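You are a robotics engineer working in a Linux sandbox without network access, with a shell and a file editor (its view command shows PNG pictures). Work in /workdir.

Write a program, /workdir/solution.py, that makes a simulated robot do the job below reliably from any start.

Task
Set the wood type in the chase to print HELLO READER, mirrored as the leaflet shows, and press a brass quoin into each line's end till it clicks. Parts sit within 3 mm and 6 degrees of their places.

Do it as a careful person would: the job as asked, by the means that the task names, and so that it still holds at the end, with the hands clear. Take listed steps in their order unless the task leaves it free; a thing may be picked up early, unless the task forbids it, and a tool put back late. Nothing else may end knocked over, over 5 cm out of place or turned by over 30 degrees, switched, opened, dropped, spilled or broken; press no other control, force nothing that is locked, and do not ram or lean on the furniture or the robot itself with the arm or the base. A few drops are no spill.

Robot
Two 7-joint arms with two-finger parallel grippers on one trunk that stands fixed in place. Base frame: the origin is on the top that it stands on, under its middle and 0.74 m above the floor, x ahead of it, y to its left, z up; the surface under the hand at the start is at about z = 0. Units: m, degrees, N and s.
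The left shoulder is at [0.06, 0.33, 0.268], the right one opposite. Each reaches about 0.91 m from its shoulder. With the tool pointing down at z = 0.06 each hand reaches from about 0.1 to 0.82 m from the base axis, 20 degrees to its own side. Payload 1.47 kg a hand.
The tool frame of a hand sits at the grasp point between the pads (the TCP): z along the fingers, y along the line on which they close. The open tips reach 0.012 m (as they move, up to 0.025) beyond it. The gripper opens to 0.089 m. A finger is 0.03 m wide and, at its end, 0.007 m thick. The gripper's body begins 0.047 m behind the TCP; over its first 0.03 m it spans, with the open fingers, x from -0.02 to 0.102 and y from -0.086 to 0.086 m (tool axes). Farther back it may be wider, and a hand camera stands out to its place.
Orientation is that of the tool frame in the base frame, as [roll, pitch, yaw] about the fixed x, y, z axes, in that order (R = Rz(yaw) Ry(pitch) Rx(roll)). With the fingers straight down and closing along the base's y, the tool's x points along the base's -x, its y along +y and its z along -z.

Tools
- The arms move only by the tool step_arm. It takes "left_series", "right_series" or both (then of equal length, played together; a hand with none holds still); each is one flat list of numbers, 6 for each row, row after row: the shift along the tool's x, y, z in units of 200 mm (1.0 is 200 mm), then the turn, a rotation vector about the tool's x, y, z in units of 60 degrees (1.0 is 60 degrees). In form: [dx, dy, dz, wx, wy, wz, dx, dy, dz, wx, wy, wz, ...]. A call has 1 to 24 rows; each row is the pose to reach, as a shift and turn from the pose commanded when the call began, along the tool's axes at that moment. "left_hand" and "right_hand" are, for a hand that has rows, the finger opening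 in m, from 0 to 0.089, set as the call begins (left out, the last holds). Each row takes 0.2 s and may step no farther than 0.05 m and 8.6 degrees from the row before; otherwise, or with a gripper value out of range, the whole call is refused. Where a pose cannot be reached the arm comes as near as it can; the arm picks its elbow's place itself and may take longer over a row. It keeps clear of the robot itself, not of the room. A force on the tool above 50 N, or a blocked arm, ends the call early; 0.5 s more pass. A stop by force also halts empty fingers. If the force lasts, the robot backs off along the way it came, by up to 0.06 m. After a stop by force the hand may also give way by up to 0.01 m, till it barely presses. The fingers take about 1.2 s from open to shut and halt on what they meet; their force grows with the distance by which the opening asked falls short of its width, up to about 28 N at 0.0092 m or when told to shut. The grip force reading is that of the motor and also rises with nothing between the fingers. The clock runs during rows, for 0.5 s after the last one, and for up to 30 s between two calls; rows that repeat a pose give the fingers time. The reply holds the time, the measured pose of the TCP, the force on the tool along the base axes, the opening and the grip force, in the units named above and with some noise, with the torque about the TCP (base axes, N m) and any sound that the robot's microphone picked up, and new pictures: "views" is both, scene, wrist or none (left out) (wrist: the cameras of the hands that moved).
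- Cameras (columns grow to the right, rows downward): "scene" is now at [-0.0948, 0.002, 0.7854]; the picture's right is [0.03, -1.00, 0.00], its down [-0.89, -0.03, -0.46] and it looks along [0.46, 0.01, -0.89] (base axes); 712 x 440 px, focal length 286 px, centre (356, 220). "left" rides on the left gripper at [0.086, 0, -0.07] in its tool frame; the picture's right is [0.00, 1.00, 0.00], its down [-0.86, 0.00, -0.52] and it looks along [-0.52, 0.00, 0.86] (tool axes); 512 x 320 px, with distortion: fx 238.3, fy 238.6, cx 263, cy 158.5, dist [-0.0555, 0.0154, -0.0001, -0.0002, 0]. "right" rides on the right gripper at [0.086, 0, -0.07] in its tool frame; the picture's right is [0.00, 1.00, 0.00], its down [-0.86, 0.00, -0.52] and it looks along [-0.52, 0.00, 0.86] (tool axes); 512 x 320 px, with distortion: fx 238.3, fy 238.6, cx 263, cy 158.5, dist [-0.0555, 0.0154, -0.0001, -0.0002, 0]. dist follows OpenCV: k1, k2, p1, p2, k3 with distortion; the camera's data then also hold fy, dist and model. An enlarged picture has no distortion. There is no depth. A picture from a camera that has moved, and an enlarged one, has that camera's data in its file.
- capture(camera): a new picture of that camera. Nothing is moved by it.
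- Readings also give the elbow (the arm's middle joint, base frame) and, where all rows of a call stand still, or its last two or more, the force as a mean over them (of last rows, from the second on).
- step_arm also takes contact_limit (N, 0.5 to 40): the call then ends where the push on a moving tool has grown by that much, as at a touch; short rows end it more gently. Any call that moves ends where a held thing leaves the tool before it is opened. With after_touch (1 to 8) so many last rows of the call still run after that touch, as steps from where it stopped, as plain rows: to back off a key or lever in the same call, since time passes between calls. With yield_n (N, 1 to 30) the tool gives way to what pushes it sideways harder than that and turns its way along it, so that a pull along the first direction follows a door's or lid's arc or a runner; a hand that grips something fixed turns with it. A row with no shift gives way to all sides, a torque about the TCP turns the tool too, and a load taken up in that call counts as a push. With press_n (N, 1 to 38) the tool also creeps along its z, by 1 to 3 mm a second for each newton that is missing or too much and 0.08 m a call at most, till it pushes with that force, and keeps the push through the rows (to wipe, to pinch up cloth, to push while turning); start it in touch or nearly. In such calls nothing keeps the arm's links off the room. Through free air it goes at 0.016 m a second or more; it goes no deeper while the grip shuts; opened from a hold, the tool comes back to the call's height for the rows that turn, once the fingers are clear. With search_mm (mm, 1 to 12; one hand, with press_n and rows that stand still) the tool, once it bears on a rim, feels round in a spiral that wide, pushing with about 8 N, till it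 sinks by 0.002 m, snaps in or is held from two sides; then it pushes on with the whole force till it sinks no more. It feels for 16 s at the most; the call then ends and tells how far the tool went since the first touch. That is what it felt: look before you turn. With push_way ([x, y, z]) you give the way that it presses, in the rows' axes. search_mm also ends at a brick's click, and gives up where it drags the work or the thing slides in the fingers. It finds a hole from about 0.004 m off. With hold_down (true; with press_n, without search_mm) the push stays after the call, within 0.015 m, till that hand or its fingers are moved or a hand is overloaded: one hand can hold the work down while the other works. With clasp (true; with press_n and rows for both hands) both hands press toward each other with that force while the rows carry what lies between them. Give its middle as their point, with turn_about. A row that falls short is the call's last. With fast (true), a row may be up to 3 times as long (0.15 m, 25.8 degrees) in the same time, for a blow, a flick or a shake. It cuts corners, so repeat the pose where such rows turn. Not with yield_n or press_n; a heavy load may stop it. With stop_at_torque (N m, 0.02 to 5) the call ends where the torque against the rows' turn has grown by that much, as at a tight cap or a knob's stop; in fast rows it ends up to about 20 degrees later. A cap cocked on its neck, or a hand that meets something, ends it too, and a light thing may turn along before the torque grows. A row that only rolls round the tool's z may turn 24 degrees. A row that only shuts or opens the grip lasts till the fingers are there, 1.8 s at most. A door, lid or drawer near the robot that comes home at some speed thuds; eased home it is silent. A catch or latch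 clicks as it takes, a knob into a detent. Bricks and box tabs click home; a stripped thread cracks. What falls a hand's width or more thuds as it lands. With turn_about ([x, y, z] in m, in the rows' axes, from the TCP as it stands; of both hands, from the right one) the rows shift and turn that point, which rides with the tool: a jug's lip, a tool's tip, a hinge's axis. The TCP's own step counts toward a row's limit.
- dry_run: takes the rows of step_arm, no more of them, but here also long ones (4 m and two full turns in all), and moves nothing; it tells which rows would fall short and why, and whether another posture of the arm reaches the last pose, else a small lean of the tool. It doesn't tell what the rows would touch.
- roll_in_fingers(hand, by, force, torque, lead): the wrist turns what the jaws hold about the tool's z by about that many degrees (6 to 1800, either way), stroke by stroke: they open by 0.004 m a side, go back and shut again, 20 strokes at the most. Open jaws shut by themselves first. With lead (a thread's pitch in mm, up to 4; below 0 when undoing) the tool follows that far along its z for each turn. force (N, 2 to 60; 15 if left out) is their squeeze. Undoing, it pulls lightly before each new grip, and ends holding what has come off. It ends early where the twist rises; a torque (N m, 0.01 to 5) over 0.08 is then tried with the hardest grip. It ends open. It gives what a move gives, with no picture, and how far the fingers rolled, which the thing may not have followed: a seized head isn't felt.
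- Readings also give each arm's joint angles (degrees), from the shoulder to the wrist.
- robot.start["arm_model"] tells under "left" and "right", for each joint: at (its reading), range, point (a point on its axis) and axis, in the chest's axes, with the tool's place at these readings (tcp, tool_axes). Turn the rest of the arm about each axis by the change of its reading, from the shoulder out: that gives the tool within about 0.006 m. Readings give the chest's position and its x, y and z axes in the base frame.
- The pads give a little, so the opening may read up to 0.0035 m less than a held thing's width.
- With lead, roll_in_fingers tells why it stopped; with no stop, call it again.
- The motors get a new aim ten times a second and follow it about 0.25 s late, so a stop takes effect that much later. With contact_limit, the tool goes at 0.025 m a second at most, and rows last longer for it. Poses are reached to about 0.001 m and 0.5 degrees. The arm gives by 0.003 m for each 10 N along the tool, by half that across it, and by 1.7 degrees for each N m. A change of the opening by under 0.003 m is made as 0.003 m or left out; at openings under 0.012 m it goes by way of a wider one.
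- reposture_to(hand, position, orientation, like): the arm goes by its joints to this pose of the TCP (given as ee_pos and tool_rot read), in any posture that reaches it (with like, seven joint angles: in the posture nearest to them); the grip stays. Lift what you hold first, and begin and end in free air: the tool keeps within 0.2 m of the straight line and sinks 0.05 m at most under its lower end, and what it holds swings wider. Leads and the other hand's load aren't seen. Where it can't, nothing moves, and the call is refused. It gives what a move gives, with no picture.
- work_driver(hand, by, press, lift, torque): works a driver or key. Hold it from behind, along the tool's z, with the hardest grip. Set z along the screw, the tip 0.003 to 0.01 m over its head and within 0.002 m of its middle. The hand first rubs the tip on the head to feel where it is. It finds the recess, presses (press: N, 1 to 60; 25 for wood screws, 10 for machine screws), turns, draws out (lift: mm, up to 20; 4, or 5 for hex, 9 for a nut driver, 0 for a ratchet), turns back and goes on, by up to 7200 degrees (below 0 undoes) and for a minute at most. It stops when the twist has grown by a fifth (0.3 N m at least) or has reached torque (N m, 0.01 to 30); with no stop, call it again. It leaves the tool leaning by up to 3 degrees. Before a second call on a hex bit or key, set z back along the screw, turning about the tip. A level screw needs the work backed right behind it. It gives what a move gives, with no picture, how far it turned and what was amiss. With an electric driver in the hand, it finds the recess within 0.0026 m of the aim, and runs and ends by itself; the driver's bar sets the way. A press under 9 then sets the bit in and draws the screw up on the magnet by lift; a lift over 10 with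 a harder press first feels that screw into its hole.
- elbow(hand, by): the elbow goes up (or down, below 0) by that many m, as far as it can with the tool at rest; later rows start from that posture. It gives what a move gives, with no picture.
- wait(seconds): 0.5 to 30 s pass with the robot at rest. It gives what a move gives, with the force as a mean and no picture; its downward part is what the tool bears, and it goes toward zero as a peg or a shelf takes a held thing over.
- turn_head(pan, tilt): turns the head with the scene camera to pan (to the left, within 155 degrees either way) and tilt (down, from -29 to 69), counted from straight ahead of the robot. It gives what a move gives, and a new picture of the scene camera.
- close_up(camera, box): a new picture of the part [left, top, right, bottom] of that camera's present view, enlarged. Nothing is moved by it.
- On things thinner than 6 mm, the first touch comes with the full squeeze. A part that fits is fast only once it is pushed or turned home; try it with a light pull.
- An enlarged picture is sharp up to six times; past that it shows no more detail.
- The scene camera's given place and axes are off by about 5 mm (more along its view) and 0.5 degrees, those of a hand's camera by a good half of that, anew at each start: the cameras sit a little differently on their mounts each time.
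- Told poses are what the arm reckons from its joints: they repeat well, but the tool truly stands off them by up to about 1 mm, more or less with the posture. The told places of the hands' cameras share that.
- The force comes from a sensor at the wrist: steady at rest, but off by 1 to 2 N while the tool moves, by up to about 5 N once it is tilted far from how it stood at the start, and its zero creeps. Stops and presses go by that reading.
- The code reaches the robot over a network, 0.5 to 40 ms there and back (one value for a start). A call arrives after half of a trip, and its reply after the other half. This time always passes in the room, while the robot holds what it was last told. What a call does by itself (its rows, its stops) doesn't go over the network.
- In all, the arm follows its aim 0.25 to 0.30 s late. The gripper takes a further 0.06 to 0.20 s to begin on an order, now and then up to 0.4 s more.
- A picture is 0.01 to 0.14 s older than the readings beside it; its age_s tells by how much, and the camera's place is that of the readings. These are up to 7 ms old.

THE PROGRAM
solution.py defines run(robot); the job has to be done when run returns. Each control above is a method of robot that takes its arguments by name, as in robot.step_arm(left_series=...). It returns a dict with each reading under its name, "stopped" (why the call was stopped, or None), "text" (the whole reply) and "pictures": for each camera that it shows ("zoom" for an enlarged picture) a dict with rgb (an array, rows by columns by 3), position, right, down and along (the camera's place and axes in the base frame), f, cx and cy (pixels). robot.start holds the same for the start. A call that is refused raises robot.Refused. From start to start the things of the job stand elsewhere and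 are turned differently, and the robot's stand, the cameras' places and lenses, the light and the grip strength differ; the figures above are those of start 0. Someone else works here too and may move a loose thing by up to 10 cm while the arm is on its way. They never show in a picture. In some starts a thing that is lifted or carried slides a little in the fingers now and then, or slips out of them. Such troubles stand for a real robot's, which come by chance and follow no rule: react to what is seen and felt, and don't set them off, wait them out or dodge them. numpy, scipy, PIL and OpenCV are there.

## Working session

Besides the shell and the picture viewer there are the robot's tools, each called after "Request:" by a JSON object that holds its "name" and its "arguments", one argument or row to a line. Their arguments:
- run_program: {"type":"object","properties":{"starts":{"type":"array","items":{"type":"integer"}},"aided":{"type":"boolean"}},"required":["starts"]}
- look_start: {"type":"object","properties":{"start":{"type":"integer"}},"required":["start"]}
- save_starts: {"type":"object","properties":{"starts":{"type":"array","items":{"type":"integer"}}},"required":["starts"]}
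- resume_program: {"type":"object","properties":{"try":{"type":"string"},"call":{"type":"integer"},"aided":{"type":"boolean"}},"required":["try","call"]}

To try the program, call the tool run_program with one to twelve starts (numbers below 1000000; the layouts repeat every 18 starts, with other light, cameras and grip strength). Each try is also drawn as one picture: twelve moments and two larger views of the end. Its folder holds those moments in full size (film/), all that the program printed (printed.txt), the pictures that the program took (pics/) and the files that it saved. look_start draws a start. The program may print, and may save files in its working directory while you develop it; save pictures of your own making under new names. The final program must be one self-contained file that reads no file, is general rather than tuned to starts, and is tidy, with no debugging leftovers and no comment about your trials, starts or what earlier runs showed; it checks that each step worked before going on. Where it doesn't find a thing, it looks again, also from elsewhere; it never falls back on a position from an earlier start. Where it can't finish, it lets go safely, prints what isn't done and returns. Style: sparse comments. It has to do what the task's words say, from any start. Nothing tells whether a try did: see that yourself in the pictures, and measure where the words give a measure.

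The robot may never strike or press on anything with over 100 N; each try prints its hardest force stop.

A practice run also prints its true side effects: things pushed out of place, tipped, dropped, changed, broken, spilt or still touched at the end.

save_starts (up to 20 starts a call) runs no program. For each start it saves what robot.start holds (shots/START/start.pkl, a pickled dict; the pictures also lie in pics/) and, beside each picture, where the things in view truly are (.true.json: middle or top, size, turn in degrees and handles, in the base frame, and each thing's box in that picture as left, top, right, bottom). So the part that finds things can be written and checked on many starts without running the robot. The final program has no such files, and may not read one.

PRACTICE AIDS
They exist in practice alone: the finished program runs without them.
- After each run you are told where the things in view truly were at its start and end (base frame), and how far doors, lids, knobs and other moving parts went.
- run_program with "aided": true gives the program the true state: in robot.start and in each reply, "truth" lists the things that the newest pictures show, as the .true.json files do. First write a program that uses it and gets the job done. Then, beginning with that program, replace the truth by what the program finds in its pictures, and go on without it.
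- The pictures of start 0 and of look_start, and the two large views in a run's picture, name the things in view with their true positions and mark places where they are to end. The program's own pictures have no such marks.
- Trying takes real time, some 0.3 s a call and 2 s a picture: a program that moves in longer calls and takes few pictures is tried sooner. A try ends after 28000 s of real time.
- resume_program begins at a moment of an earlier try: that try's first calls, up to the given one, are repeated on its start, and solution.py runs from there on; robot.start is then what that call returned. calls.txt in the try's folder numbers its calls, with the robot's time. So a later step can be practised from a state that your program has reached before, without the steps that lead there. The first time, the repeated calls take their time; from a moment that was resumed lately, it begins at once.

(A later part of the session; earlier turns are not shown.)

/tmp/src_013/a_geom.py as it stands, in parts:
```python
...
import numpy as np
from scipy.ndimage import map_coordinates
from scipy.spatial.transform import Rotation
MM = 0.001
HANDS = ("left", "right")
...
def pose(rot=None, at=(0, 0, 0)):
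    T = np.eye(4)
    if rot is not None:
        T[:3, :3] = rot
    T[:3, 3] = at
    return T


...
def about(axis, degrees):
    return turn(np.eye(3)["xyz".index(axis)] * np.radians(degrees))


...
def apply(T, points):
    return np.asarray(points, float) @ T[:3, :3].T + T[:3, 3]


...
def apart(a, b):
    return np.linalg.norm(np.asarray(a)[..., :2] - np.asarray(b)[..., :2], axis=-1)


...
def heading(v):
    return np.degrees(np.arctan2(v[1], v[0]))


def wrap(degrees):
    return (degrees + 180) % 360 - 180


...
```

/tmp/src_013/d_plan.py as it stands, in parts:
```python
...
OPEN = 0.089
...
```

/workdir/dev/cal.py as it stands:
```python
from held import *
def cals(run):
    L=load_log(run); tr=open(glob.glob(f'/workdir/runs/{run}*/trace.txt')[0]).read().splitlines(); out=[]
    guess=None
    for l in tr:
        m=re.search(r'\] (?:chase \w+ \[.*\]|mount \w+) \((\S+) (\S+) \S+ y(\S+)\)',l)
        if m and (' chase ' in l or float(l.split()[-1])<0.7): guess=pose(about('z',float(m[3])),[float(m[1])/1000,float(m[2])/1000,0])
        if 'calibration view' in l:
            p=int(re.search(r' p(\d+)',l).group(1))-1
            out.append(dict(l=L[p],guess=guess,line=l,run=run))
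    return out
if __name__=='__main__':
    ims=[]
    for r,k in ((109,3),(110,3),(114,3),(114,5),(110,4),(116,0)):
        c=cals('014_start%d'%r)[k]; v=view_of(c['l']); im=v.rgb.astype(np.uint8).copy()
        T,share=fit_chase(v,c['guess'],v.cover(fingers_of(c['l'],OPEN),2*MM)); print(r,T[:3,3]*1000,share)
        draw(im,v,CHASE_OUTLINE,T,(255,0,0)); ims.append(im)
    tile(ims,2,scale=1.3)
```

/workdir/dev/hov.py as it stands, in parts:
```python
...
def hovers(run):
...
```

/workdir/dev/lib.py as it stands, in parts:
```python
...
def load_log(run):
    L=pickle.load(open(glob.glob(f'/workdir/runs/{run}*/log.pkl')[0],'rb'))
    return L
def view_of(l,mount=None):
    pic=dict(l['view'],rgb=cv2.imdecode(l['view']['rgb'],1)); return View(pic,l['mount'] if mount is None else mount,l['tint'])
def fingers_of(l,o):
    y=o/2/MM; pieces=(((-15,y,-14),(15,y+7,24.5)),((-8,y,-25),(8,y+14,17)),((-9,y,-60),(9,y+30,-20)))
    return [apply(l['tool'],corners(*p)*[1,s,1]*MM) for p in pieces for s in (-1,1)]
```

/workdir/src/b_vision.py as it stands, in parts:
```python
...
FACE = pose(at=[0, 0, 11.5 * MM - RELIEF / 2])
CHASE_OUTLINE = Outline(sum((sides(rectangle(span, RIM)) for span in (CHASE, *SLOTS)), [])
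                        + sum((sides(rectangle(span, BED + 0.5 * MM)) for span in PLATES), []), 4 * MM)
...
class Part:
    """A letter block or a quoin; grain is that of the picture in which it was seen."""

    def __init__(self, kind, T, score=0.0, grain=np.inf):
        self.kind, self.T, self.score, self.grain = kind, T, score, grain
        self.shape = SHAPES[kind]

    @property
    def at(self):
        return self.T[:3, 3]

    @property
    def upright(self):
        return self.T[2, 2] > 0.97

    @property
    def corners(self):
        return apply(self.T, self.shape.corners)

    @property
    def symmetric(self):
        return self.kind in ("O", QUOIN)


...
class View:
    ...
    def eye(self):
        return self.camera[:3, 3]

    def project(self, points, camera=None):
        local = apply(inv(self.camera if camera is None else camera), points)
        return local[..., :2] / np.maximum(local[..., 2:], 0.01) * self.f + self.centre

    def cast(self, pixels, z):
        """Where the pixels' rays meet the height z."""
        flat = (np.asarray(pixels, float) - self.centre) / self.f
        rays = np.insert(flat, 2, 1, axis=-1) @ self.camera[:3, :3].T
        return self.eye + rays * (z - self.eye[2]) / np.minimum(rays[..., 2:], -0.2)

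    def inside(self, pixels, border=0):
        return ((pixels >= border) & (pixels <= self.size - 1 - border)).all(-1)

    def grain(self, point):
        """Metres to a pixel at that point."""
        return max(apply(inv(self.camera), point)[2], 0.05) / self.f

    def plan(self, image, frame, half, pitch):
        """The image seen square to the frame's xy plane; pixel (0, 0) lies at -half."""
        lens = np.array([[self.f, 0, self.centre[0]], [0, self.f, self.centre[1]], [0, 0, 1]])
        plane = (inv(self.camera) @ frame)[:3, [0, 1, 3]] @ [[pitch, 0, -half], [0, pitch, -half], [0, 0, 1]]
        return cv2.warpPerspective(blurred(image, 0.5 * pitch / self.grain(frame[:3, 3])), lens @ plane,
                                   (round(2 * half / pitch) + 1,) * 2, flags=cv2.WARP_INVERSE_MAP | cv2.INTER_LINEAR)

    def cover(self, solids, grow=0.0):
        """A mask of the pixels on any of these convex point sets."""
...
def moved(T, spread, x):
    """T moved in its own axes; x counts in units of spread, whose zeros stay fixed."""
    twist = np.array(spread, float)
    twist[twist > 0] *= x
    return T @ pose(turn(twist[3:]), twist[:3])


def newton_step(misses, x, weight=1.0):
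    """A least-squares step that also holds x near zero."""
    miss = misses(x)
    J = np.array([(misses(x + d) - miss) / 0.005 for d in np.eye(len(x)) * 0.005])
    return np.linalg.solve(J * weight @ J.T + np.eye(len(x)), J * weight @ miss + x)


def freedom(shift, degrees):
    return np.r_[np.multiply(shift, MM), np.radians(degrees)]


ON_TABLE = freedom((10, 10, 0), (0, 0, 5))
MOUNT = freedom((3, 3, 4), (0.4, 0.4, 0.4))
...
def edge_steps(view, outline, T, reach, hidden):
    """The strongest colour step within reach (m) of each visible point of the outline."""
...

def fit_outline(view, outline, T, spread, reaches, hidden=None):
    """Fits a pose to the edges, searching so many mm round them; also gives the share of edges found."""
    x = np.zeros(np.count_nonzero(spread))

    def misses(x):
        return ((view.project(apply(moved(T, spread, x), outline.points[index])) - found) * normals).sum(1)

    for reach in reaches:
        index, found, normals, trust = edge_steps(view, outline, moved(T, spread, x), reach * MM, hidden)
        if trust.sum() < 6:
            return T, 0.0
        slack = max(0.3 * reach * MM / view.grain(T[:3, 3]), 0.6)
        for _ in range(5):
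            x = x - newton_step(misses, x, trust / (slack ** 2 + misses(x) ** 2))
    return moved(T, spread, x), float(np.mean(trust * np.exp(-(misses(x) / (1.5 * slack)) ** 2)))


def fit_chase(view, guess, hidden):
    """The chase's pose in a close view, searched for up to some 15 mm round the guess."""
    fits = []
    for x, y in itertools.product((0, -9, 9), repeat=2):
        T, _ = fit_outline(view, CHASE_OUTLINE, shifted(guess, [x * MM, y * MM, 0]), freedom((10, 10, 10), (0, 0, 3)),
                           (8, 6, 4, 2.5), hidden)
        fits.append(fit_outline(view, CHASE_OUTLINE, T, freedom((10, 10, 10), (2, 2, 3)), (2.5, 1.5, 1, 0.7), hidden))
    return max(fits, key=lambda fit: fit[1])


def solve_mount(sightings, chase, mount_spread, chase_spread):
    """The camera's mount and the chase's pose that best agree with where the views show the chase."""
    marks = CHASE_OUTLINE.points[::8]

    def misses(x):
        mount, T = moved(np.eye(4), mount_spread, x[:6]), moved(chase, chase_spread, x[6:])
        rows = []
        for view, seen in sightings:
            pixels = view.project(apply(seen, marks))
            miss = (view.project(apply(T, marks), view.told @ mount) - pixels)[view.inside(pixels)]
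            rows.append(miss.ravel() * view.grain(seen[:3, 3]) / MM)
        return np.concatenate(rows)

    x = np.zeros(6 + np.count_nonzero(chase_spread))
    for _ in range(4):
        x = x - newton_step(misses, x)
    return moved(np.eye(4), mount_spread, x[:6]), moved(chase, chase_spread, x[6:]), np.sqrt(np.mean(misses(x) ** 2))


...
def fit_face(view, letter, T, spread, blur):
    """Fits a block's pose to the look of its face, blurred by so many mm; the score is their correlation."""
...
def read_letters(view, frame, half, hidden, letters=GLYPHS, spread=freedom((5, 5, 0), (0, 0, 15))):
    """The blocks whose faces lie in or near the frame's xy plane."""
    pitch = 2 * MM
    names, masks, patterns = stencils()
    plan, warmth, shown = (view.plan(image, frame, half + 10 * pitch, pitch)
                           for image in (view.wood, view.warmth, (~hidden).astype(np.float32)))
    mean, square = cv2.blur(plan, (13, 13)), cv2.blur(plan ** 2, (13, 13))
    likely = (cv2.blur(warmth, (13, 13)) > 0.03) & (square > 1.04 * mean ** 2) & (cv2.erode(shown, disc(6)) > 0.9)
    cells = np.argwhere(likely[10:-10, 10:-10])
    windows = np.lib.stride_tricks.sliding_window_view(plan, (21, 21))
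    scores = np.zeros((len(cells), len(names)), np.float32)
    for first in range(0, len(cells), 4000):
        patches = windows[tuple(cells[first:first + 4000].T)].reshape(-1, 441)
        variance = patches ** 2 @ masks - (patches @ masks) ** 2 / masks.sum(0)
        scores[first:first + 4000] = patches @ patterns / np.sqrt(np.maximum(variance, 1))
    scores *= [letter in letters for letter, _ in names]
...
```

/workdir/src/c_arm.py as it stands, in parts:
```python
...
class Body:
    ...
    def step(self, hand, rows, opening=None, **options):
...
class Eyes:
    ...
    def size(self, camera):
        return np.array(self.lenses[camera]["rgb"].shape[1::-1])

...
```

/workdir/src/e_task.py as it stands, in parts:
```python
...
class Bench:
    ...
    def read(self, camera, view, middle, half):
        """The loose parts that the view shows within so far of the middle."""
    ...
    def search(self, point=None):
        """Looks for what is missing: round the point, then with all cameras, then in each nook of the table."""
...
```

```bash
cd /workdir/dev && cat > cal3.py <<'E'
from cal import *
from hov import hovers
def solve(sightings, chase, mount_spread, chase_spread, w):
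    marks = CHASE_OUTLINE.points[::8]
    def misses(x):
        mount, T = moved(np.eye(4), mount_spread, x[:6]), moved(chase, chase_spread, x[6:])
        rows = []
        for view, seen in sightings:
            pixels = view.project(apply(seen, marks))
            miss = (view.project(apply(T, marks), view.told @ mount) - pixels)[view.inside(pixels)]
            rows.append(miss.ravel() * view.grain(seen[:3, 3]) / MM)
        return np.concatenate(rows)
    x = np.zeros(6 + np.count_nonzero(chase_spread))
    for _ in range(4): x = x - newton_step(misses, x, w)
    return moved(np.eye(4), mount_spread, x[:6]), moved(chase, chase_spread, x[6:])
W=(1,0.1,0.03,0.01,0.003); tot={w:[] for w in W}
for s in range(109,121):
    C=cals('014_start%d'%s); H=hovers('014_start%d'%s)
    for hand in HANDS:
        S=[]
        for c in C:
            if c['l']['camera']!=hand: continue
            v=view_of(c['l'],I4); T,share=fit_chase(v,c['guess'],v.cover(fingers_of(c['l'],OPEN),2*MM)); S.append((v,T))
        hs=[h for h in H if h['l']['camera']==hand and h['k']!='q' and apart(h['at'],h['l']['tool'][:3,3])<0.025 and h['l']['tool'][2,2]<-0.99][:12]
        if len(hs)<3: continue
        row=[]
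        for w in W:
            m,ch=solve(S[:3],c['guess'],MOUNT,ON_TABLE,w); E=[]
            for h in hs:
                v=view_of(h['l'],m); P=pose(about('z',h['c']['yaw']),[*h['c']['centre'][:2],0.0115])
                p=fit_face(v,h['k'],P,freedom((5,5,0),(0,0,15)),1.0); p=fit_face(v,h['k'],p.T,freedom((5,5,0),(0,0,15)),0.45)
                if p.score>0.9: E.append((p.at-P[:3,3])@h['l']['tool'][:3,:3]*1000)
            e=np.mean(E,0)[:2]; tot[w].append(e); row.append(str(e.round(1)))
        print(s,hand,len(E),*row,flush=True)
for w in W: print(w,np.mean(tot[w],0),np.std(tot[w],0))
E
time python cal3.py
```

```text
109 left 7 [-1.4  0. ] [-1.2  0.1] [-1.   0.2] [-0.9  0.2] [-0.9  0.3]
109 right 7 [-0.1 -1. ] [-0.  -1.1] [ 0.1 -1.1] [ 0.2 -1.3] [ 0.4 -1.5]
110 right 11 [-1.  -0.4] [-1.1 -0.4] [-1.1 -0.5] [-1.1 -0.6] [-1.2 -0.7]
111 left 11 [-0.6  0.3] [-0.4  0.4] [-0.2  0.5] [-0.1  0.6] [-0.   0.9]
112 right 12 [-0.2  0. ] [-0.3 -0. ] [-0.4 -0.1] [-0.6 -0.1] [-1.  -0.2]
113 right 9 [-1.2 -0. ] [-1.1 -0. ] [-1.1  0. ] [-1.2  0. ] [-1.3 -0.1]
114 left 10 [-0.9 -0.3] [-0.7 -0.3] [-0.5 -0.4] [-0.3 -0.4] [-0.2 -0.5]
114 right 8 [-0.5  0.5] [-0.5  0.7] [-0.6  0.9] [-0.9  1.1] [-1.5  1.1]
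115 left 3 [-0.9  0.9] [-0.8  0.8] [-0.7  0.8] [-0.7  0.8] [-0.6  0.7]
115 right 9 [-1.9 -0.2] [-1.8 -0.1] [-1.8 -0.1] [-1.7 -0.1] [-1.5 -0.3]
116 left 12 [-1.  -0.1] [-1.1 -0. ] [-1.3  0.1] [-1.4  0.3] [-1.7  0.6]
116 right 12 [0.9 0.2] [0.8 0.2] [0.7 0.2] [0.6 0.4] [0.4 0.7]
117 left 5 [-0.5 -0.2] [-0.5 -0.2] [-0.6 -0.2] [-0.7 -0.2] [-0.9 -0.3]
117 right 7 [-0.7 -0.5] [-0.6 -0.5] [-0.6 -0.4] [-0.6 -0.4] [-0.7 -0.2]
118 left 12 [-0.2  0.8] [-0.2  0.8] [-0.3  0.9] [-0.5  0.8] [-0.7  0.7]
120 left 4 [-0.8 -0.2] [-0.6 -0.3] [-0.5 -0.4] [-0.3 -0.5] [-0.3 -0.9]
120 right 12 [-0.7  1. ] [-0.5  1. ] [-0.3  1.1] [-0.2  1. ] [-0.   0.8]
1 [-0.68  0.04] [0.58 0.51]
0.1 [-0.63  0.06] [0.55 0.54]
0.03 [-0.6   0.09] [0.55 0.57]
0.01 [-0.61  0.1 ] [0.57 0.62]
0.003 [-0.69  0.07] [0.64 0.72]
real	0m57.413s
user	0m56.416s
sys	0m1.116s
```

```bash
cd /workdir && grep -n -B7 -A2 "fingers met" runs/014_start116/trace.txt | cut -c1-200; head -5 runs/014_start116/calls.txt | cut -c1-250; grep -n -i "stop\|short" runs/014_start116/calls.txt | head -20 | cut -c1-250; cat runs/014_*/trace.txt | grep " travel " | sed -E 's/.*travel [lr] [0-9]+ \[ *//; s/\].*//' | awk '{print int($4/5)*5}' | sort -n | uniq -c | tail -8;  cat runs/014_*/trace.txt | grep " travel " | sed -E 's/.*travel [lr] [0-9]+ \[ *//; s/\].*//' | awk '{print int($2/5)*5}' | sort -n | uniq -c | head -8
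```

```text
84-[216 p31 t122]   travel l 9 [ 22. -27.  36. 164.  25.  41.   7.] [-0. -0.  1.  0.  1. -0. -0.] 
85-[217 p32 t122] hover L0.964(220.0,104.3,11.5)
86-[217 p32 t122]   off 4.996 0.852 -1.631
87-[217 p32 t122] MOVE the L of HELLO left direct (225.4 101.3 36.5 y-28.7) lean 0 0.042 [-6.2  0.  25. ]
88-[218 p32 t124]   travel l 1 [ 22. -27.  37. 164.  24.  40.   8.] [ 0.  0. -0.  0.  0. -0. -0.] 
89-[218 p33 t124] hover L0.964(219.8,104.1,11.5)
90-[218 p33 t124]   off 0.266 0.160 0.286
91:[221 p33 t127] TROUBLE the fingers met something
92-[222 p33 t128] MOVE the L of HELLO left direct (225.2 101.1 36.5 y-28.9) lean 0 0.042 [-6.2  0.  25. ]
93-[223 p33 t129]   travel l 1 [ 22. -26.  36. 164.  24.  40.   8.] [ 0. -0. -0.  0.  0. -0. -0.] 
94-[224 p34 t129] hover L0.963(219.8,104.1,11.5)
95-[224 p34 t129]   off 0.070 0.192 0.288
96:[226 p34 t132] TROUBLE the fingers met something
97-[229 p34 t134] MOVE the L of HELLO left direct (332.7 -209.2 36.5 y100.5) lean 0 0.042 [-8.2  0.  25. ]
98-[238 p34 t145]   travel l 37 [  18.   55.   63.   90.  -52.   68. -168.] [-1.  1.  1. -0. -2.  1.  1.] 
1 1.8 s step_arm
2 3.4 s step_arm
3 3.5 s dry_run
4 8.7 s step_arm
5 10.1 s step_arm
    101 140
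    107 145
     81 150
     90 155
     99 160
     14 165
      9 170
      2 175
      4 -90
      7 -85
     24 -80
     40 -75
     47 -70
     17 -65
     25 -60
      9 -55
```

```bash
cd /workdir && cp -r src /tmp/src_014b && python - <<'E'
import re
p='src/b_vision.py'; s=open(p).read()
def rep(a,b):
    global s
    assert s.count(a)==1,(s.count(a),a)
    s=s.replace(a,b)
rep('''    @property
    def upright(self):
        return self.T[2, 2] > 0.97
''','''    @property
    def upright(self):
        return self.T[2, 2] > 0.995

    @property
    def flat(self):
        return np.abs(self.T[2, :3]).max() > 0.995
''')
rep('''    @property
    def eye(self):
        return self.camera[:3, 3]
''','''    @property
    def eye(self):
        return self.camera[:3, 3]

    @functools.cached_property
    def glow(self):
        """Warmth over that of the surroundings, by which wood and brass stand out in any light."""
        scale = self.grain(self.cast(self.size / 2, 0.01)) / (4 * MM)
        small = cv2.resize(self.warmth, None, fx=scale, fy=scale, interpolation=cv2.INTER_AREA)
        return self.warmth - cv2.resize(percentile_filter(small, 25, size=21), tuple(self.size))
''')
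rep(s[s.index('def fit_outline('):s.index('def fit_chase(')],'''def fit_edges(shots, outline, T, spread, reaches):
    """Fits a pose to the edges in these views, searching so many mm round them; also gives the share found."""
    x = np.zeros(np.count_nonzero(spread))

    def misses(x):
        points = apply(moved(T, spread, x), outline.points)
        return np.concatenate([((view.project(points[index]) - found) * normals).sum(1) / slack
                               for view, slack, index, found, normals, _ in steps])

    for reach in np.multiply(reaches, MM):
        steps = [(view, max(0.3 * reach / view.grain(T[:3, 3]), 0.6),
                  *edge_steps(view, outline, moved(T, spread, x), reach, hidden)) for view, hidden in shots]
        trust = np.concatenate([step[-1] for step in steps])
        if trust.sum() < 6:
            return T, 0.0
        for _ in range(5):
            x = x - newton_step(misses, x, trust / (1 + misses(x) ** 2))
    return moved(T, spread, x), float(np.mean(trust * np.exp(-(misses(x) / 1.5) ** 2)))


def fit_outline(view, outline, T, spread, reaches, hidden=None):
    return fit_edges([(view, hidden)], outline, T, spread, reaches)


''')
rep('''        x = x - newton_step(misses, x)
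    return moved(np.eye(4)''','''        x = x - newton_step(misses, x, 0.1)
    return moved(np.eye(4)''')
rep('''    plan, warmth, shown = (view.plan(image, frame, half + 10 * pitch, pitch)
                           for image in (view.wood, view.warmth, (~hidden).astype(np.float32)))
''','''    plan, glow, shown = (view.plan(image, frame, half + 10 * pitch, pitch)
                         for image in (view.wood, view.glow, (~hidden).astype(np.float32)))
''')
rep("likely = (cv2.blur(warmth, (13, 13)) > 0.03)","likely = (cv2.blur(glow, (13, 13)) > 0.03)")
open(p,'w').write(s)
p='src/a_geom.py'; s=open(p).read()
rep("import map_coordinates","import map_coordinates, percentile_filter")
open(p,'w').write(s)
E
cat > dev/read_test.py <<'E'
from held import *
import sys
# letters read in every logged scan/hover picture against the truth
def shots(run):
    L=load_log(run); tr=open(glob.glob(f'/workdir/runs/{run}*/trace.txt')[0]).read().splitlines()
    for l in tr:
        if '] scan' in l or '] hover' in l:
            p=int(re.search(r' p(\d+)',l).group(1))-1
            if L[p].get('truth'): yield p,L[p],l
if __name__=='__main__':
  for s in map(int,sys.argv[1:]):
    run='014_start%d'%s; n=0; hit=0; t0=time.time(); S=list(shots(run)); S=[x for x in S if 'scan' in x[2]][:22]+[x for x in S if 'hover' in x[2]][:6]; low=[]
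    for p,l,line in S:
        v=view_of(l); hid=v.cover(fingers_of(l,0.042 if 'hover' in line else OPEN) if l['camera'] in HANDS else [])
        mid=v.cast(v.size/2,0.02); half=0.07 if 'hover' in line else min(0.35,np.abs(v.cast(np.array([[0,0],v.size,[0,v.size[1]],[v.size[0],0]]),0.02)-mid).max())
        F=read_letters(v,pose(at=[*mid[:2],0.0115])@FACE,half,hid)
        T=[t for t in l['truth'] if 'block' in t['name']]
        for f in F:
            c=min(T,key=lambda t:apart(t['centre'],f.at))
            if apart(c['centre'],f.at)>0.012 or c['name'][7].upper()!=f.kind or (abs(wrap(heading(f.T[:3,0])-c['yaw']))>10 and f.kind not in 'OH'): print('  FALSE',s,p,l['camera'],f.kind,round(f.score,3),f.at*1000,c['name'],c['centre'],c['yaw'],round(heading(f.T[:3,0])),round(f.grain*1000,2))
            else: low.append(f.score)
        for t in T:
            if t['tilt']==0 and t['centre'][2]<0.013 and v.inside(v.project(np.array(t['centre'])+corners((-.02,-.02,.01),(.02,.02,.01)))).all() and np.abs(np.array(t['centre'])-mid)[:2].max()<half-0.01:
                n+=1; ok=any(apart(f.at,t['centre'])<0.012 for f in F); hit+=ok
                if not ok: print('  miss',s,p,l['camera'],t['name'],t['centre'])
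    print(s,hit,n,'%.1fs/pic'%((time.time()-t0)/len(S)),np.sort(low)[:5],flush=True)
E
cd dev; (OMP_NUM_THREADS=1 python read_test.py 109 110 111 112 113 114 > /tmp/r1.txt 2>&1 &); OMP_NUM_THREADS=1 python read_test.py 115 116 117 118 119 120 > /tmp/r2.txt 2>&1; sleep 20; cat /tmp/r1.txt /tmp/r2.txt
```

```text
  FALSE 109 12 scene P 0.98 [386.97 242.94  11.5 ] letter h block [0.375, 0.18, 0.012] 11.0 -89 0.9
  FALSE 109 12 scene B 0.96 [253.34 183.21  11.5 ] letter e block [0.194, 0.206, 0.012] -72.0 -90 0.84
  FALSE 109 12 scene B 0.875 [587.32 163.4   11.5 ] letter r block [0.468, 0.111, 0.012] -150.0 -90 1.0
  FALSE 109 14 scene F 0.985 [ 253.38 -264.95   11.5 ] letter a block [0.389, -0.272, 0.012] 169.0 -95 0.87
  FALSE 109 16 left B 0.981 [253.18 182.79  11.5 ] letter e block [0.194, 0.206, 0.012] -72.0 -90 1.09
  FALSE 109 16 left P 0.988 [386.96 243.58  11.5 ] letter h block [0.375, 0.18, 0.012] 11.0 -87 1.02
  FALSE 109 17 left B 0.983 [253.29 182.88  11.5 ] letter e block [0.194, 0.206, 0.012] -72.0 -90 1.07
  FALSE 109 18 left F 0.986 [ 255.85 -268.28   11.5 ] letter a block [0.389, -0.272, 0.012] 169.0 -95 1.12
  FALSE 109 19 left F 0.984 [ 255.84 -268.26   11.5 ] letter a block [0.389, -0.272, 0.012] 169.0 -95 1.12
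  FALSE 109 20 right P 0.985 [385.95 242.6   11.5 ] letter h block [0.375, 0.18, 0.012] 11.0 -88 1.06
  FALSE 109 20 right B 0.977 [251.91 182.57  11.5 ] letter e block [0.194, 0.206, 0.012] -72.0 -90 1.13
  FALSE 109 21 right B 0.982 [251.75 182.47  11.5 ] letter e block [0.194, 0.206, 0.012] -72.0 -90 1.13
  FALSE 109 22 right F 0.985 [ 252.21 -267.09   11.5 ] letter a block [0.389, -0.272, 0.012] 169.0 -95 1.1
  FALSE 109 23 right F 0.985 [ 252.26 -267.06   11.5 ] letter a block [0.389, -0.272, 0.012] 169.0 -95 1.08
109 42 42 0.2s/pic [0.94 0.95 0.95 0.96 0.96]
  FALSE 110 12 scene P 0.982 [168.1   90.31  11.5 ] letter d block [0.241, 0.089, 0.012] 41.0 -42 0.94
  FALSE 110 12 scene B 0.96 [118.68 -47.43  11.5 ] letter o block [0.186, 0.002, 0.012] 122.0 -44 0.93
  FALSE 110 13 scene F 0.977 [ 442.59 -358.14   11.5 ] letter e block [0.39, -0.287, 0.012] 171.0 -49 1.11
  FALSE 110 14 scene B 0.97 [118.68 -47.35  11.5 ] letter o block [0.186, 0.002, 0.012] 122.0 -44 0.93
  FALSE 110 16 left P 0.941 [176.03  92.48  11.5 ] letter d block [0.241, 0.089, 0.012] 41.0 -43 1.08
  FALSE 110 16 left B 0.932 [124.96 -45.23  11.5 ] letter o block [0.186, 0.002, 0.012] 122.0 -45 1.11
  FALSE 110 17 left F 0.967 [ 446.4  -363.04   11.5 ] letter e block [0.39, -0.287, 0.012] 171.0 -49 1.0
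  FALSE 110 18 left B 0.941 [124.91 -45.13  11.5 ] letter o block [0.186, 0.002, 0.012] 122.0 -45 1.16
  FALSE 110 20 right P 0.971 [168.07  86.16  11.5 ] letter d block [0.241, 0.089, 0.012] 41.0 -42 1.15
  FALSE 110 20 right B 0.943 [118.58 -50.89  11.5 ] letter o block [0.186, 0.002, 0.012] 122.0 -44 1.18
  FALSE 110 21 right F 0.976 [ 442.32 -361.61   11.5 ] letter e block [0.39, -0.287, 0.012] 171.0 -49 1.0
  FALSE 110 22 right B 0.949 [118.71 -50.78  11.5 ] letter o block [0.186, 0.002, 0.012] 122.0 -44 1.13
  FALSE 110 22 right P 0.975 [168.    86.27  11.5 ] letter d block [0.241, 0.089, 0.012] 41.0 -41 1.1
  FALSE 110 23 right F 0.969 [ 442.31 -361.7    11.5 ] letter e block [0.39, -0.287, 0.012] 171.0 -49 1.02
110 46 46 0.2s/pic [0.91 0.92 0.94 0.94 0.94]
  FALSE 111 13 scene P 0.99 [242.46  22.45  11.5 ] letter e block [0.3, 0.038, 0.012] -175.0 -44 0.99
  FALSE 111 13 scene B 0.974 [ 190.13 -114.53   11.5 ] letter r block [0.24, -0.045, 0.012] -88.0 -45 0.97
  FALSE 111 14 scene F 0.968 [ 507.17 -431.22   11.5 ] letter l block [0.281, -0.419, 0.012] -161.0 -50 1.15
  FALSE 111 15 scene B 0.972 [ 190.1 -114.5   11.5] letter r block [0.24, -0.045, 0.012] -88.0 -45 0.97
  FALSE 111 17 left P 0.978 [244.1  21.8  11.5] letter e block [0.3, 0.038, 0.012] -175.0 -44 1.05
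  FALSE 111 19 left B 0.99 [ 191.66 -115.46   11.5 ] letter r block [0.24, -0.045, 0.012] -88.0 -45 1.12
  FALSE 111 19 left P 0.979 [243.97  21.77  11.5 ] letter e block [0.3, 0.038, 0.012] -175.0 -44 1.09
  FALSE 111 21 right P 0.979 [240.42  21.63  11.5 ] letter e block [0.3, 0.038, 0.012] -175.0 -44 1.08
  FALSE 111 21 right B 0.939 [ 187.92 -115.58   11.5 ] letter r block [0.24, -0.045, 0.012] -88.0 -46 1.11
  FALSE 111 22 right F 0.981 [ 506.37 -433.32   11.5 ] letter l block [0.281, -0.419, 0.012] -161.0 -50 0.93
  FALSE 111 23 right B 0.965 [ 188.09 -115.52   11.5 ] letter r block [0.24, -0.045, 0.012] -88.0 -45 1.07
  FALSE 111 24 right F 0.984 [ 506.43 -433.35   11.5 ] letter l block [0.281, -0.419, 0.012] -161.0 -50 0.96
111 53 53 0.2s/pic [0.93 0.94 0.94 0.94 0.95]
  FALSE 112 11 scene B 0.955 [253.22 185.58  11.5 ] letter o block [0.301, 0.274, 0.012] -140.0 -91 0.85
  FALSE 112 11 scene P 0.987 [387.72 244.09  11.5 ] letter l block [0.353, 0.165, 0.012] 128.0 -89 0.91
  FALSE 112 12 scene B 0.963 [253.21 185.65  11.5 ] letter o block [0.301, 0.274, 0.012] -140.0 -91 0.86
  FALSE 112 13 scene F 0.967 [ 247.67 -261.85   11.5 ] letter e block [0.278, -0.157, 0.012] -126.0 -96 0.85
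  FALSE 112 14 scene F 0.965 [ 247.62 -261.83   11.5 ] letter e block [0.278, -0.157, 0.012] -126.0 -96 0.85
  FALSE 112 15 left P 0.985 [388.01 243.34  11.5 ] letter l block [0.353, 0.165, 0.012] 128.0 -89 1.02
  FALSE 112 15 left B 0.96 [253.84 183.35  11.5 ] letter l block [0.353, 0.165, 0.012] 128.0 -90 1.1
  FALSE 112 16 left B 0.959 [254.01 183.32  11.5 ] letter l block [0.353, 0.165, 0.012] 128.0 -90 1.07
  FALSE 112 17 left F 0.982 [ 254.13 -267.87   11.5 ] letter e block [0.278, -0.157, 0.012] -126.0 -95 1.13
  FALSE 112 18 left F 0.982 [ 254.3  -267.89   11.5 ] letter e block [0.278, -0.157, 0.012] -126.0 -95 1.13
  FALSE 112 19 right B 0.977 [253.53 188.21  11.5 ] letter o block [0.301, 0.274, 0.012] -140.0 -91 1.14
  FALSE 112 19 right P 0.98 [388.76 245.59  11.5 ] letter l block [0.353, 0.165, 0.012] 128.0 -89 1.06
  FALSE 112 20 right B 0.975 [253.41 188.15  11.5 ] letter o block [0.301, 0.274, 0.012] -140.0 -92 1.13
  FALSE 112 21 right F 0.966 [ 246.81 -262.95   11.5 ] letter e block [0.278, -0.157, 0.012] -126.0 -95 1.1
  FALSE 112 22 right F 0.966 [ 246.84 -262.95   11.5 ] letter e block [0.278, -0.157, 0.012] -126.0 -96 1.07
  FALSE 112 37 right L 0.984 [341.48  -1.24  11.5 ] letter e block [0.344, -0.007, 0.02] -90.0 -91 1.08
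  miss 112 37 right letter r block [0.232, 0.001, 0.012]
112 50 51 0.2s/pic [0.93 0.94 0.94 0.94 0.94]
  FALSE 113 11 scene P 0.985 [385.67 244.26  11.5 ] letter d block [0.301, 0.205, 0.012] -167.0 -88 0.94
  FALSE 113 11 scene B 0.96 [251.99 184.53  11.5 ] letter d block [0.301, 0.205, 0.012] -167.0 -90 0.87
  FALSE 113 11 scene O 0.873 [598.8  243.58  11.5 ] letter r block [0.416, 0.143, 0.012] 172.0 98 1.04
  FALSE 113 13 scene F 0.981 [ 251.95 -262.58   11.5 ] letter l block [0.213, -0.151, 0.012] -83.0 -95 0.86
  FALSE 113 14 scene F 0.983 [ 251.97 -262.59   11.5 ] letter l block [0.213, -0.151, 0.012] -83.0 -95 0.86
  FALSE 113 15 left B 0.945 [252.91 184.48  11.5 ] letter d block [0.301, 0.205, 0.012] -167.0 -90 1.11
  FALSE 113 15 left P 0.956 [387.06 244.81  11.5 ] letter d block [0.301, 0.205, 0.012] -167.0 -88 1.03
  FALSE 113 16 left B 0.933 [252.98 184.44  11.5 ] letter d block [0.301, 0.205, 0.012] -167.0 -90 1.08
  FALSE 113 17 left F 0.96 [ 253.97 -267.01   11.5 ] letter l block [0.213, -0.151, 0.012] -83.0 -95 1.14
  FALSE 113 18 left F 0.96 [ 253.95 -266.95   11.5 ] letter l block [0.213, -0.151, 0.012] -83.0 -95 1.13
  FALSE 113 19 right P 0.969 [385.47 244.2   11.5 ] letter d block [0.301, 0.205, 0.012] -167.0 -88 1.04
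  FALSE 113 19 right B 0.954 [251.39 184.22  11.5 ] letter d block [0.301, 0.205, 0.012] -167.0 -90 1.12
  FALSE 113 20 right B 0.959 [251.44 184.13  11.5 ] letter d block [0.301, 0.205, 0.012] -167.0 -90 1.12
  FALSE 113 21 right F 0.957 [ 251.94 -265.74   11.5 ] letter l block [0.213, -0.151, 0.012] -83.0 -94 1.09
  FALSE 113 22 right F 0.961 [ 251.88 -265.7    11.5 ] letter l block [0.213, -0.151, 0.012] -83.0 -95 1.07
113 46 46 0.3s/pic [0.91 0.91 0.93 0.93 0.94]
  FALSE 114 13 scene B 0.975 [252.89 285.79  11.5 ] letter h block [0.189, 0.282, 0.012] -63.0 -90 1.02
  FALSE 114 13 scene P 0.971 [387.14 345.35  11.5 ] letter d block [0.377, 0.492, 0.012] -176.0 -89 1.1
  FALSE 114 15 scene F 0.938 [ 250.19 -162.09   11.5 ] letter e block [0.33, -0.137, 0.012] 117.0 -95 0.95
  FALSE 114 16 scene F 0.985 [ 250.26 -162.03   11.5 ] letter e block [0.33, -0.137, 0.012] 117.0 -96 0.95
  FALSE 114 17 left B 0.937 [252.42 284.34  11.5 ] letter h block [0.189, 0.282, 0.012] -63.0 -90 1.07
  FALSE 114 17 left P 0.938 [386.34 344.86  11.5 ] letter r block [0.429, 0.204, 0.012] -67.0 -89 1.0
  miss 114 17 left letter d block [0.377, 0.492, 0.012]
  FALSE 114 18 left B 0.903 [252.36 284.23  11.5 ] letter h block [0.189, 0.282, 0.012] -63.0 -90 1.04
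  FALSE 114 18 left B 0.912 [185.59 217.97  11.5 ] letter r block [0.185, 0.219, 0.012] 75.0 77 1.07
  FALSE 114 20 left B 0.924 [252.37 284.37  11.5 ] letter h block [0.189, 0.282, 0.012] -63.0 -90 1.03
  FALSE 114 20 left B 0.917 [185.56 218.05  11.5 ] letter r block [0.185, 0.219, 0.012] 75.0 76 1.06
  FALSE 114 21 left F 0.963 [ 254.1  -165.88   11.5 ] letter e block [0.33, -0.137, 0.012] 117.0 -95 1.08
  FALSE 114 22 left F 0.963 [ 253.99 -165.76   11.5 ] letter e block [0.33, -0.137, 0.012] 117.0 -94 1.08
  FALSE 114 23 right B 0.972 [254.01 301.38  11.5 ] letter h block [0.189, 0.282, 0.012] -63.0 -91 1.09
  FALSE 114 23 right P 0.957 [391.15 361.25  11.5 ] letter d block [0.377, 0.492, 0.012] -176.0 -89 1.01
  FALSE 114 24 right L 0.988 [110.09 122.79  11.5 ] letter l block [0.112, 0.109, 0.012] 170.0 169 1.16
  FALSE 114 24 right B 0.957 [253.94 301.23  11.5 ] letter h block [0.189, 0.282, 0.012] -63.0 -91 1.08
  FALSE 114 24 right H 0.969 [188.26 298.71  11.5 ] letter h block [0.189, 0.282, 0.012] -63.0 -64 1.12
  FALSE 114 24 right R 0.968 [184.94 234.13  11.5 ] letter r block [0.185, 0.219, 0.012] 75.0 75 1.12
  miss 114 24 right letter h block [0.189, 0.282, 0.012]
  miss 114 24 right letter l block [0.112, 0.109, 0.012]
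  miss 114 24 right letter r block [0.185, 0.219, 0.012]
  FALSE 114 25 right F 0.988 [ 250.64 -157.48   11.5 ] letter e block [0.33, -0.137, 0.012] 117.0 -96 1.05
  FALSE 114 26 right F 0.979 [ 250.7  -157.53   11.5 ] letter e block [0.33, -0.137, 0.012] 117.0 -96 1.02
  miss 114 26 right letter l block [0.112, 0.109, 0.012]
  miss 114 27 left letter h block [0.189, 0.282, 0.012]
  miss 114 27 left letter b block [0.253, 0.285, 0.012]
  miss 114 30 left letter h block [0.189, 0.282, 0.012]
  miss 114 32 left letter o block [0.408, 0.137, 0.012]
  miss 114 34 left letter p block [0.387, 0.345, 0.012]
114 57 67 0.2s/pic [0.9  0.9  0.9  0.9  0.92]
  FALSE 115 11 scene B 0.951 [253.36 182.75  11.5 ] letter o block [0.325, 0.171, 0.012] 9.0 -90 0.87
  FALSE 115 11 scene P 0.959 [386.94 242.92  11.5 ] letter e block [0.336, 0.262, 0.012] -144.0 -88 0.93
  FALSE 115 11 scene O 0.902 [571.26 238.01  11.5 ] letter h block [0.422, 0.142, 0.012] -28.0 98 1.01
  FALSE 115 11 scene B 0.88 [518.73 248.01  11.5 ] letter h block [0.422, 0.142, 0.012] -28.0 -86 0.99
  miss 115 12 scene letter r block [0.152, 0.331, 0.012]
  FALSE 115 13 scene F 0.973 [ 254.67 -265.14   11.5 ] letter e block [0.352, -0.172, 0.012] -7.0 -95 0.84
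  FALSE 115 14 scene F 0.971 [ 254.61 -265.09   11.5 ] letter e block [0.352, -0.172, 0.012] -7.0 -95 0.84
  FALSE 115 15 left B 0.952 [255.   182.11  11.5 ] letter o block [0.325, 0.171, 0.012] 9.0 -90 1.09
  FALSE 115 15 left P 0.937 [389.06 242.31  11.5 ] letter e block [0.336, 0.262, 0.012] -144.0 -88 1.02
  FALSE 115 16 left B 0.965 [254.81 182.12  11.5 ] letter o block [0.325, 0.171, 0.012] 9.0 -90 1.07
  FALSE 115 17 left F 0.981 [ 255.12 -268.78   11.5 ] letter e block [0.352, -0.172, 0.012] -7.0 -95 1.12
  FALSE 115 18 left F 0.982 [ 255.2  -268.76   11.5 ] letter e block [0.352, -0.172, 0.012] -7.0 -95 1.12
  FALSE 115 19 right B 0.976 [255.37 180.26  11.5 ] letter o block [0.325, 0.171, 0.012] 9.0 -90 1.12
  FALSE 115 19 right P 0.956 [389.11 240.46  11.5 ] letter e block [0.336, 0.262, 0.012] -144.0 -88 1.05
  FALSE 115 20 right B 0.974 [255.4  180.23  11.5 ] letter o block [0.325, 0.171, 0.012] 9.0 -90 1.12
  FALSE 115 21 right F 0.981 [ 255.63 -268.46   11.5 ] letter e block [0.352, -0.172, 0.012] -7.0 -95 1.09
  FALSE 115 22 right F 0.984 [ 255.61 -268.53   11.5 ] letter e block [0.352, -0.172, 0.012] -7.0 -95 1.07
  miss 115 40 right letter f block [0.253, -0.265, 0.012]
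  FALSE 115 41 scene B 0.949 [253.37 182.73  11.5 ] letter o block [0.325, 0.171, 0.012] 9.0 -90 0.87
  FALSE 115 41 scene P 0.961 [386.93 242.93  11.5 ] letter e block [0.336, 0.262, 0.012] -144.0 -88 0.93
  FALSE 115 41 scene O 0.893 [571.19 237.99  11.5 ] letter e block [0.336, 0.262, 0.012] -144.0 100 1.01
  FALSE 115 41 scene B 0.877 [518.77 248.03  11.5 ] letter e block [0.336, 0.262, 0.012] -144.0 -86 0.99
  miss 115 42 scene letter r block [0.152, 0.331, 0.012]
  FALSE 115 43 scene F 0.974 [ 254.66 -265.12   11.5 ] letter e block [0.352, -0.172, 0.012] -7.0 -95 0.84
  FALSE 115 44 scene F 0.971 [ 254.6  -265.06   11.5 ] letter e block [0.352, -0.172, 0.012] -7.0 -95 0.84
  FALSE 115 45 left B 0.966 [254.8  182.05  11.5 ] letter o block [0.325, 0.171, 0.012] 9.0 -90 1.1
  FALSE 115 45 left P 0.925 [389.02 242.19  11.5 ] letter e block [0.336, 0.262, 0.012] -144.0 -88 1.02
  FALSE 115 46 left B 0.966 [254.82 182.11  11.5 ] letter o block [0.325, 0.171, 0.012] 9.0 -90 1.07
  FALSE 115 47 left F 0.983 [ 255.1  -268.94   11.5 ] letter e block [0.352, -0.172, 0.012] -7.0 -95 1.13
  FALSE 115 48 left F 0.982 [ 255.2  -268.86   11.5 ] letter e block [0.352, -0.172, 0.012] -7.0 -95 1.12
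115 59 62 0.2s/pic [0.94 0.94 0.95 0.95 0.95]
  FALSE 116 11 scene B 0.968 [252.72 232.76  11.5 ] letter e block [0.318, 0.224, 0.012] 162.0 -90 0.87
  FALSE 116 11 scene B 0.912 [561.01 137.92  11.5 ] letter d block [0.454, 0.031, 0.012] -126.0 -92 1.0
  FALSE 116 11 scene P 0.981 [385.74 293.24  11.5 ] letter h block [0.384, 0.253, 0.012] -94.0 -88 0.94
  FALSE 116 11 scene O 0.873 [613.83 121.18  11.5 ] letter d block [0.454, 0.031, 0.012] -126.0 91 1.02
  FALSE 116 11 scene E 0.883 [557.68 117.16  11.5 ] letter d block [0.454, 0.031, 0.012] -126.0 -95 1.0
  FALSE 116 13 scene F 0.985 [ 256.11 -214.48   11.5 ] letter l block [0.328, -0.202, 0.012] 101.0 -95 0.85
  FALSE 116 13 scene B 0.915 [561.   137.91  11.5 ] letter d block [0.454, 0.031, 0.012] -126.0 -92 1.0
  FALSE 116 13 scene O 0.879 [613.96 121.18  11.5 ] letter d block [0.454, 0.031, 0.012] -126.0 91 1.02
  FALSE 116 13 scene E 0.889 [557.69 117.15  11.5 ] letter d block [0.454, 0.031, 0.012] -126.0 -95 1.0
  FALSE 116 14 scene F 0.985 [ 256.09 -214.45   11.5 ] letter l block [0.328, -0.202, 0.012] 101.0 -95 0.85
  FALSE 116 15 left B 0.985 [250.22 235.78  11.5 ] letter e block [0.318, 0.224, 0.012] 162.0 -91 1.06
  FALSE 116 15 left P 0.981 [384.9  294.59  11.5 ] letter h block [0.384, 0.253, 0.012] -94.0 -89 0.98
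  FALSE 116 16 left B 0.982 [250.14 235.69  11.5 ] letter e block [0.318, 0.224, 0.012] 162.0 -90 1.03
  FALSE 116 17 left B 0.98 [250.24 235.78  11.5 ] letter e block [0.318, 0.224, 0.012] 162.0 -91 1.06
  FALSE 116 17 left P 0.974 [384.88 294.6   11.5 ] letter h block [0.384, 0.253, 0.012] -94.0 -89 0.98
  FALSE 116 18 left B 0.96 [250.14 235.72  11.5 ] letter e block [0.318, 0.224, 0.012] 162.0 -91 1.03
  FALSE 116 19 left F 0.985 [ 246.63 -213.81   11.5 ] letter l block [0.328, -0.202, 0.012] 101.0 -95 1.07
  FALSE 116 20 left F 0.987 [ 246.54 -213.8    11.5 ] letter l block [0.328, -0.202, 0.012] 101.0 -95 1.06
  FALSE 116 21 right P 0.977 [383.66 292.79  11.5 ] letter h block [0.384, 0.253, 0.012] -94.0 -88 1.01
  FALSE 116 22 right B 0.98 [250.49 231.89  11.5 ] letter e block [0.318, 0.224, 0.012] 162.0 -90 1.08
  FALSE 116 24 right F 0.98 [ 254.05 -217.09   11.5 ] letter l block [0.328, -0.202, 0.012] 101.0 -94 1.02
116 51 51 0.2s/pic [0.94 0.95 0.95 0.95 0.95]
  FALSE 117 11 scene B 0.961 [252.86 183.21  11.5 ] letter l block [0.201, 0.168, 0.012] -28.0 -91 0.86
  FALSE 117 11 scene P 0.988 [386.29 243.29  11.5 ] letter h block [0.358, 0.193, 0.012] -89.0 -88 0.92
  FALSE 117 11 scene B 0.904 [580.43  98.23  11.5 ] letter a block [0.444, 0.02, 0.012] 2.0 -96 1.0
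  FALSE 117 11 scene E 0.897 [575.84  77.76  11.5 ] letter a block [0.444, 0.02, 0.012] 2.0 -98 0.99
  FALSE 117 12 scene B 0.974 [252.9  183.28  11.5 ] letter l block [0.201, 0.168, 0.012] -28.0 -91 0.86
  FALSE 117 13 scene F 0.983 [ 253.71 -264.58   11.5 ] letter r block [0.399, -0.225, 0.012] 104.0 -95 0.85
  FALSE 117 14 scene F 0.977 [ 253.71 -264.59   11.5 ] letter r block [0.399, -0.225, 0.012] 104.0 -95 0.85
  FALSE 117 15 left B 0.952 [252.98 184.03  11.5 ] letter l block [0.201, 0.168, 0.012] -28.0 -90 1.1
  FALSE 117 15 left P 0.953 [386.93 244.62  11.5 ] letter h block [0.358, 0.193, 0.012] -89.0 -89 1.03
  FALSE 117 16 left B 0.956 [252.92 184.06  11.5 ] letter l block [0.201, 0.168, 0.012] -28.0 -90 1.07
  FALSE 117 17 left F 0.96 [ 255.01 -265.76   11.5 ] letter r block [0.399, -0.225, 0.012] 104.0 -95 1.12
  FALSE 117 18 left F 0.96 [ 254.92 -265.77   11.5 ] letter r block [0.399, -0.225, 0.012] 104.0 -94 1.12
  FALSE 117 19 right P 0.974 [386.56 244.63  11.5 ] letter h block [0.358, 0.193, 0.012] -89.0 -88 1.06
  FALSE 117 19 right B 0.98 [252.34 184.23  11.5 ] letter l block [0.201, 0.168, 0.012] -28.0 -91 1.13
  FALSE 117 20 right B 0.984 [252.2  183.97  11.5 ] letter l block [0.201, 0.168, 0.012] -28.0 -90 1.13
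  FALSE 117 21 right F 0.979 [ 252.99 -265.8    11.5 ] letter r block [0.399, -0.225, 0.012] 104.0 -94 1.1
  FALSE 117 22 right F 0.975 [ 253.03 -265.77   11.5 ] letter r block [0.399, -0.225, 0.012] 104.0 -94 1.08
  miss 117 65 right letter f block [0.253, -0.265, 0.012]
117 41 42 0.2s/pic [0.94 0.94 0.94 0.95 0.95]
  FALSE 118 11 scene B 0.965 [253.3 184.1  11.5] letter r block [0.194, 0.232, 0.012] -4.0 -90 0.86
  FALSE 118 11 scene P 0.984 [386.63 244.51  11.5 ] letter l block [0.341, 0.25, 0.012] -178.0 -88 0.93
  FALSE 118 11 scene B 0.913 [560.62 142.29  11.5 ] letter d block [0.421, 0.12, 0.012] 76.0 -95 1.0
  FALSE 118 11 scene O 0.895 [612.12 124.83  11.5 ] letter d block [0.421, 0.12, 0.012] 76.0 91 1.03
  FALSE 118 11 scene E 0.883 [556.44 121.59  11.5 ] letter d block [0.421, 0.12, 0.012] 76.0 -97 1.0
  FALSE 118 13 scene F 0.972 [ 255.61 -263.12   11.5 ] letter l block [0.346, -0.17, 0.012] 6.0 -95 0.84
  FALSE 118 14 scene F 0.978 [ 255.64 -263.07   11.5 ] letter l block [0.346, -0.17, 0.012] 6.0 -95 0.84
  FALSE 118 15 left B 0.978 [254.8  184.23  11.5 ] letter r block [0.194, 0.232, 0.012] -4.0 -90 1.09
  FALSE 118 15 left P 0.967 [388.88 244.1   11.5 ] letter l block [0.341, 0.25, 0.012] -178.0 -89 1.02
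  FALSE 118 16 left B 0.962 [254.88 184.19  11.5 ] letter r block [0.194, 0.232, 0.012] -4.0 -90 1.07
  FALSE 118 17 left F 0.983 [ 254.29 -266.     11.5 ] letter l block [0.346, -0.17, 0.012] 6.0 -95 1.13
  FALSE 118 18 left F 0.983 [ 254.47 -265.94   11.5 ] letter l block [0.346, -0.17, 0.012] 6.0 -95 1.12
  FALSE 118 19 right B 0.965 [252.06 184.16  11.5 ] letter r block [0.194, 0.232, 0.012] -4.0 -90 1.13
  FALSE 118 19 right P 0.969 [385.43 245.11  11.5 ] letter l block [0.341, 0.25, 0.012] -178.0 -88 1.06
  FALSE 118 20 right B 0.963 [251.91 184.08  11.5 ] letter r block [0.194, 0.232, 0.012] -4.0 -90 1.13
  FALSE 118 21 right F 0.961 [ 254.95 -265.44   11.5 ] letter l block [0.346, -0.17, 0.012] 6.0 -95 1.09
  FALSE 118 22 right F 0.962 [ 254.95 -265.52   11.5 ] letter l block [0.346, -0.17, 0.012] 6.0 -94 1.07
118 39 39 0.2s/pic [0.92 0.93 0.94 0.94 0.94]
  FALSE 119 13 scene B 0.97 [119.92 -44.4   11.5 ] letter r block [0.086, -0.13, 0.012] 107.0 -45 0.93
  FALSE 119 13 scene P 0.977 [172.22  93.    11.5 ] letter d block [0.188, 0.042, 0.012] -177.0 -44 0.94
  FALSE 119 14 scene F 0.973 [ 436.53 -360.9    11.5 ] letter l block [0.506, -0.279, 0.012] 157.0 -51 1.08
  FALSE 119 15 scene B 0.97 [119.9  -44.42  11.5 ] letter r block [0.086, -0.13, 0.012] 107.0 -45 0.93
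  miss 119 15 scene letter a block [0.201, -0.342, 0.012]
  FALSE 119 17 left P 0.979 [172.82  90.5   11.5 ] letter d block [0.188, 0.042, 0.012] -177.0 -44 1.08
  FALSE 119 17 left B 0.971 [120.92 -47.    11.5 ] letter r block [0.086, -0.13, 0.012] 107.0 -45 1.11
  FALSE 119 18 left F 0.988 [ 440.63 -366.85   11.5 ] letter l block [0.506, -0.279, 0.012] 157.0 -50 1.0
  FALSE 119 19 left B 0.967 [120.91 -46.99  11.5 ] letter r block [0.086, -0.13, 0.012] 107.0 -46 1.16
  FALSE 119 21 right B 0.975 [119.77 -43.39  11.5 ] letter r block [0.086, -0.13, 0.012] 107.0 -46 1.16
  FALSE 119 21 right P 0.983 [172.15  94.07  11.5 ] letter d block [0.188, 0.042, 0.012] -177.0 -43 1.13
  FALSE 119 22 right F 0.981 [ 437.84 -361.99   11.5 ] letter l block [0.506, -0.279, 0.012] 157.0 -50 0.97
  FALSE 119 23 right B 0.962 [119.74 -43.38  11.5 ] letter r block [0.086, -0.13, 0.012] 107.0 -45 1.11
  FALSE 119 24 right F 0.981 [ 437.87 -361.96   11.5 ] letter l block [0.506, -0.279, 0.012] 157.0 -50 0.99
  miss 119 29 left letter d block [0.188, 0.042, 0.012]
  miss 119 29 left letter e block [0.194, -0.211, 0.012]
  miss 119 29 left letter p block [0.171, 0.093, 0.012]
  miss 119 33 left letter r block [0.086, -0.13, 0.012]
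  miss 119 33 left letter b block [0.119, -0.044, 0.012]
  miss 119 95 left letter p block [0.171, 0.093, 0.012]
  miss 119 96 left letter p block [0.171, 0.093, 0.012]
119 68 76 0.2s/pic [0.95 0.95 0.95 0.95 0.95]
  FALSE 120 13 scene P 0.988 [388.63 -56.3   11.5 ] letter l block [0.453, -0.092, 0.012] 5.0 -89 0.84
  FALSE 120 13 scene B 0.966 [ 254.59 -115.91   11.5 ] letter e block [0.159, -0.05, 0.012] 179.0 -90 0.81
  miss 120 14 scene letter o block [0.104, -0.004, 0.012]
  FALSE 120 15 scene F 0.981 [ 253.35 -563.75   11.5 ] letter l block [0.266, -0.481, 0.012] -48.0 -96 0.92
  FALSE 120 18 left P 0.993 [389.51 -58.08  11.5 ] letter l block [0.453, -0.092, 0.012] 5.0 -89 0.96
  FALSE 120 19 left B 0.983 [ 255.33 -118.66   11.5 ] letter e block [0.159, -0.05, 0.012] 179.0 -90 1.0
  FALSE 120 20 left P 0.994 [389.56 -58.16  11.5 ] letter l block [0.453, -0.092, 0.012] 5.0 -89 0.97
  FALSE 120 21 left B 0.98 [ 255.1  -118.57   11.5 ] letter e block [0.159, -0.05, 0.012] 179.0 -90 1.04
  FALSE 120 22 right P 0.959 [388.27 -57.92  11.5 ] letter l block [0.453, -0.092, 0.012] 5.0 -89 1.01
  FALSE 120 23 right B 0.959 [ 253.95 -117.45   11.5 ] letter e block [0.159, -0.05, 0.012] 179.0 -91 1.05
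  FALSE 120 24 right P 0.972 [388.06 -58.04  11.5 ] letter l block [0.453, -0.092, 0.012] 5.0 -89 0.99
  FALSE 120 25 right B 0.946 [ 253.96 -117.43   11.5 ] letter e block [0.159, -0.05, 0.012] 179.0 -90 1.03
  FALSE 120 27 right F 0.948 [ 252.33 -567.77   11.5 ] letter l block [0.266, -0.481, 0.012] -48.0 -96 1.08
120 46 47 0.2s/pic [0.92 0.93 0.94 0.94 0.95]
```

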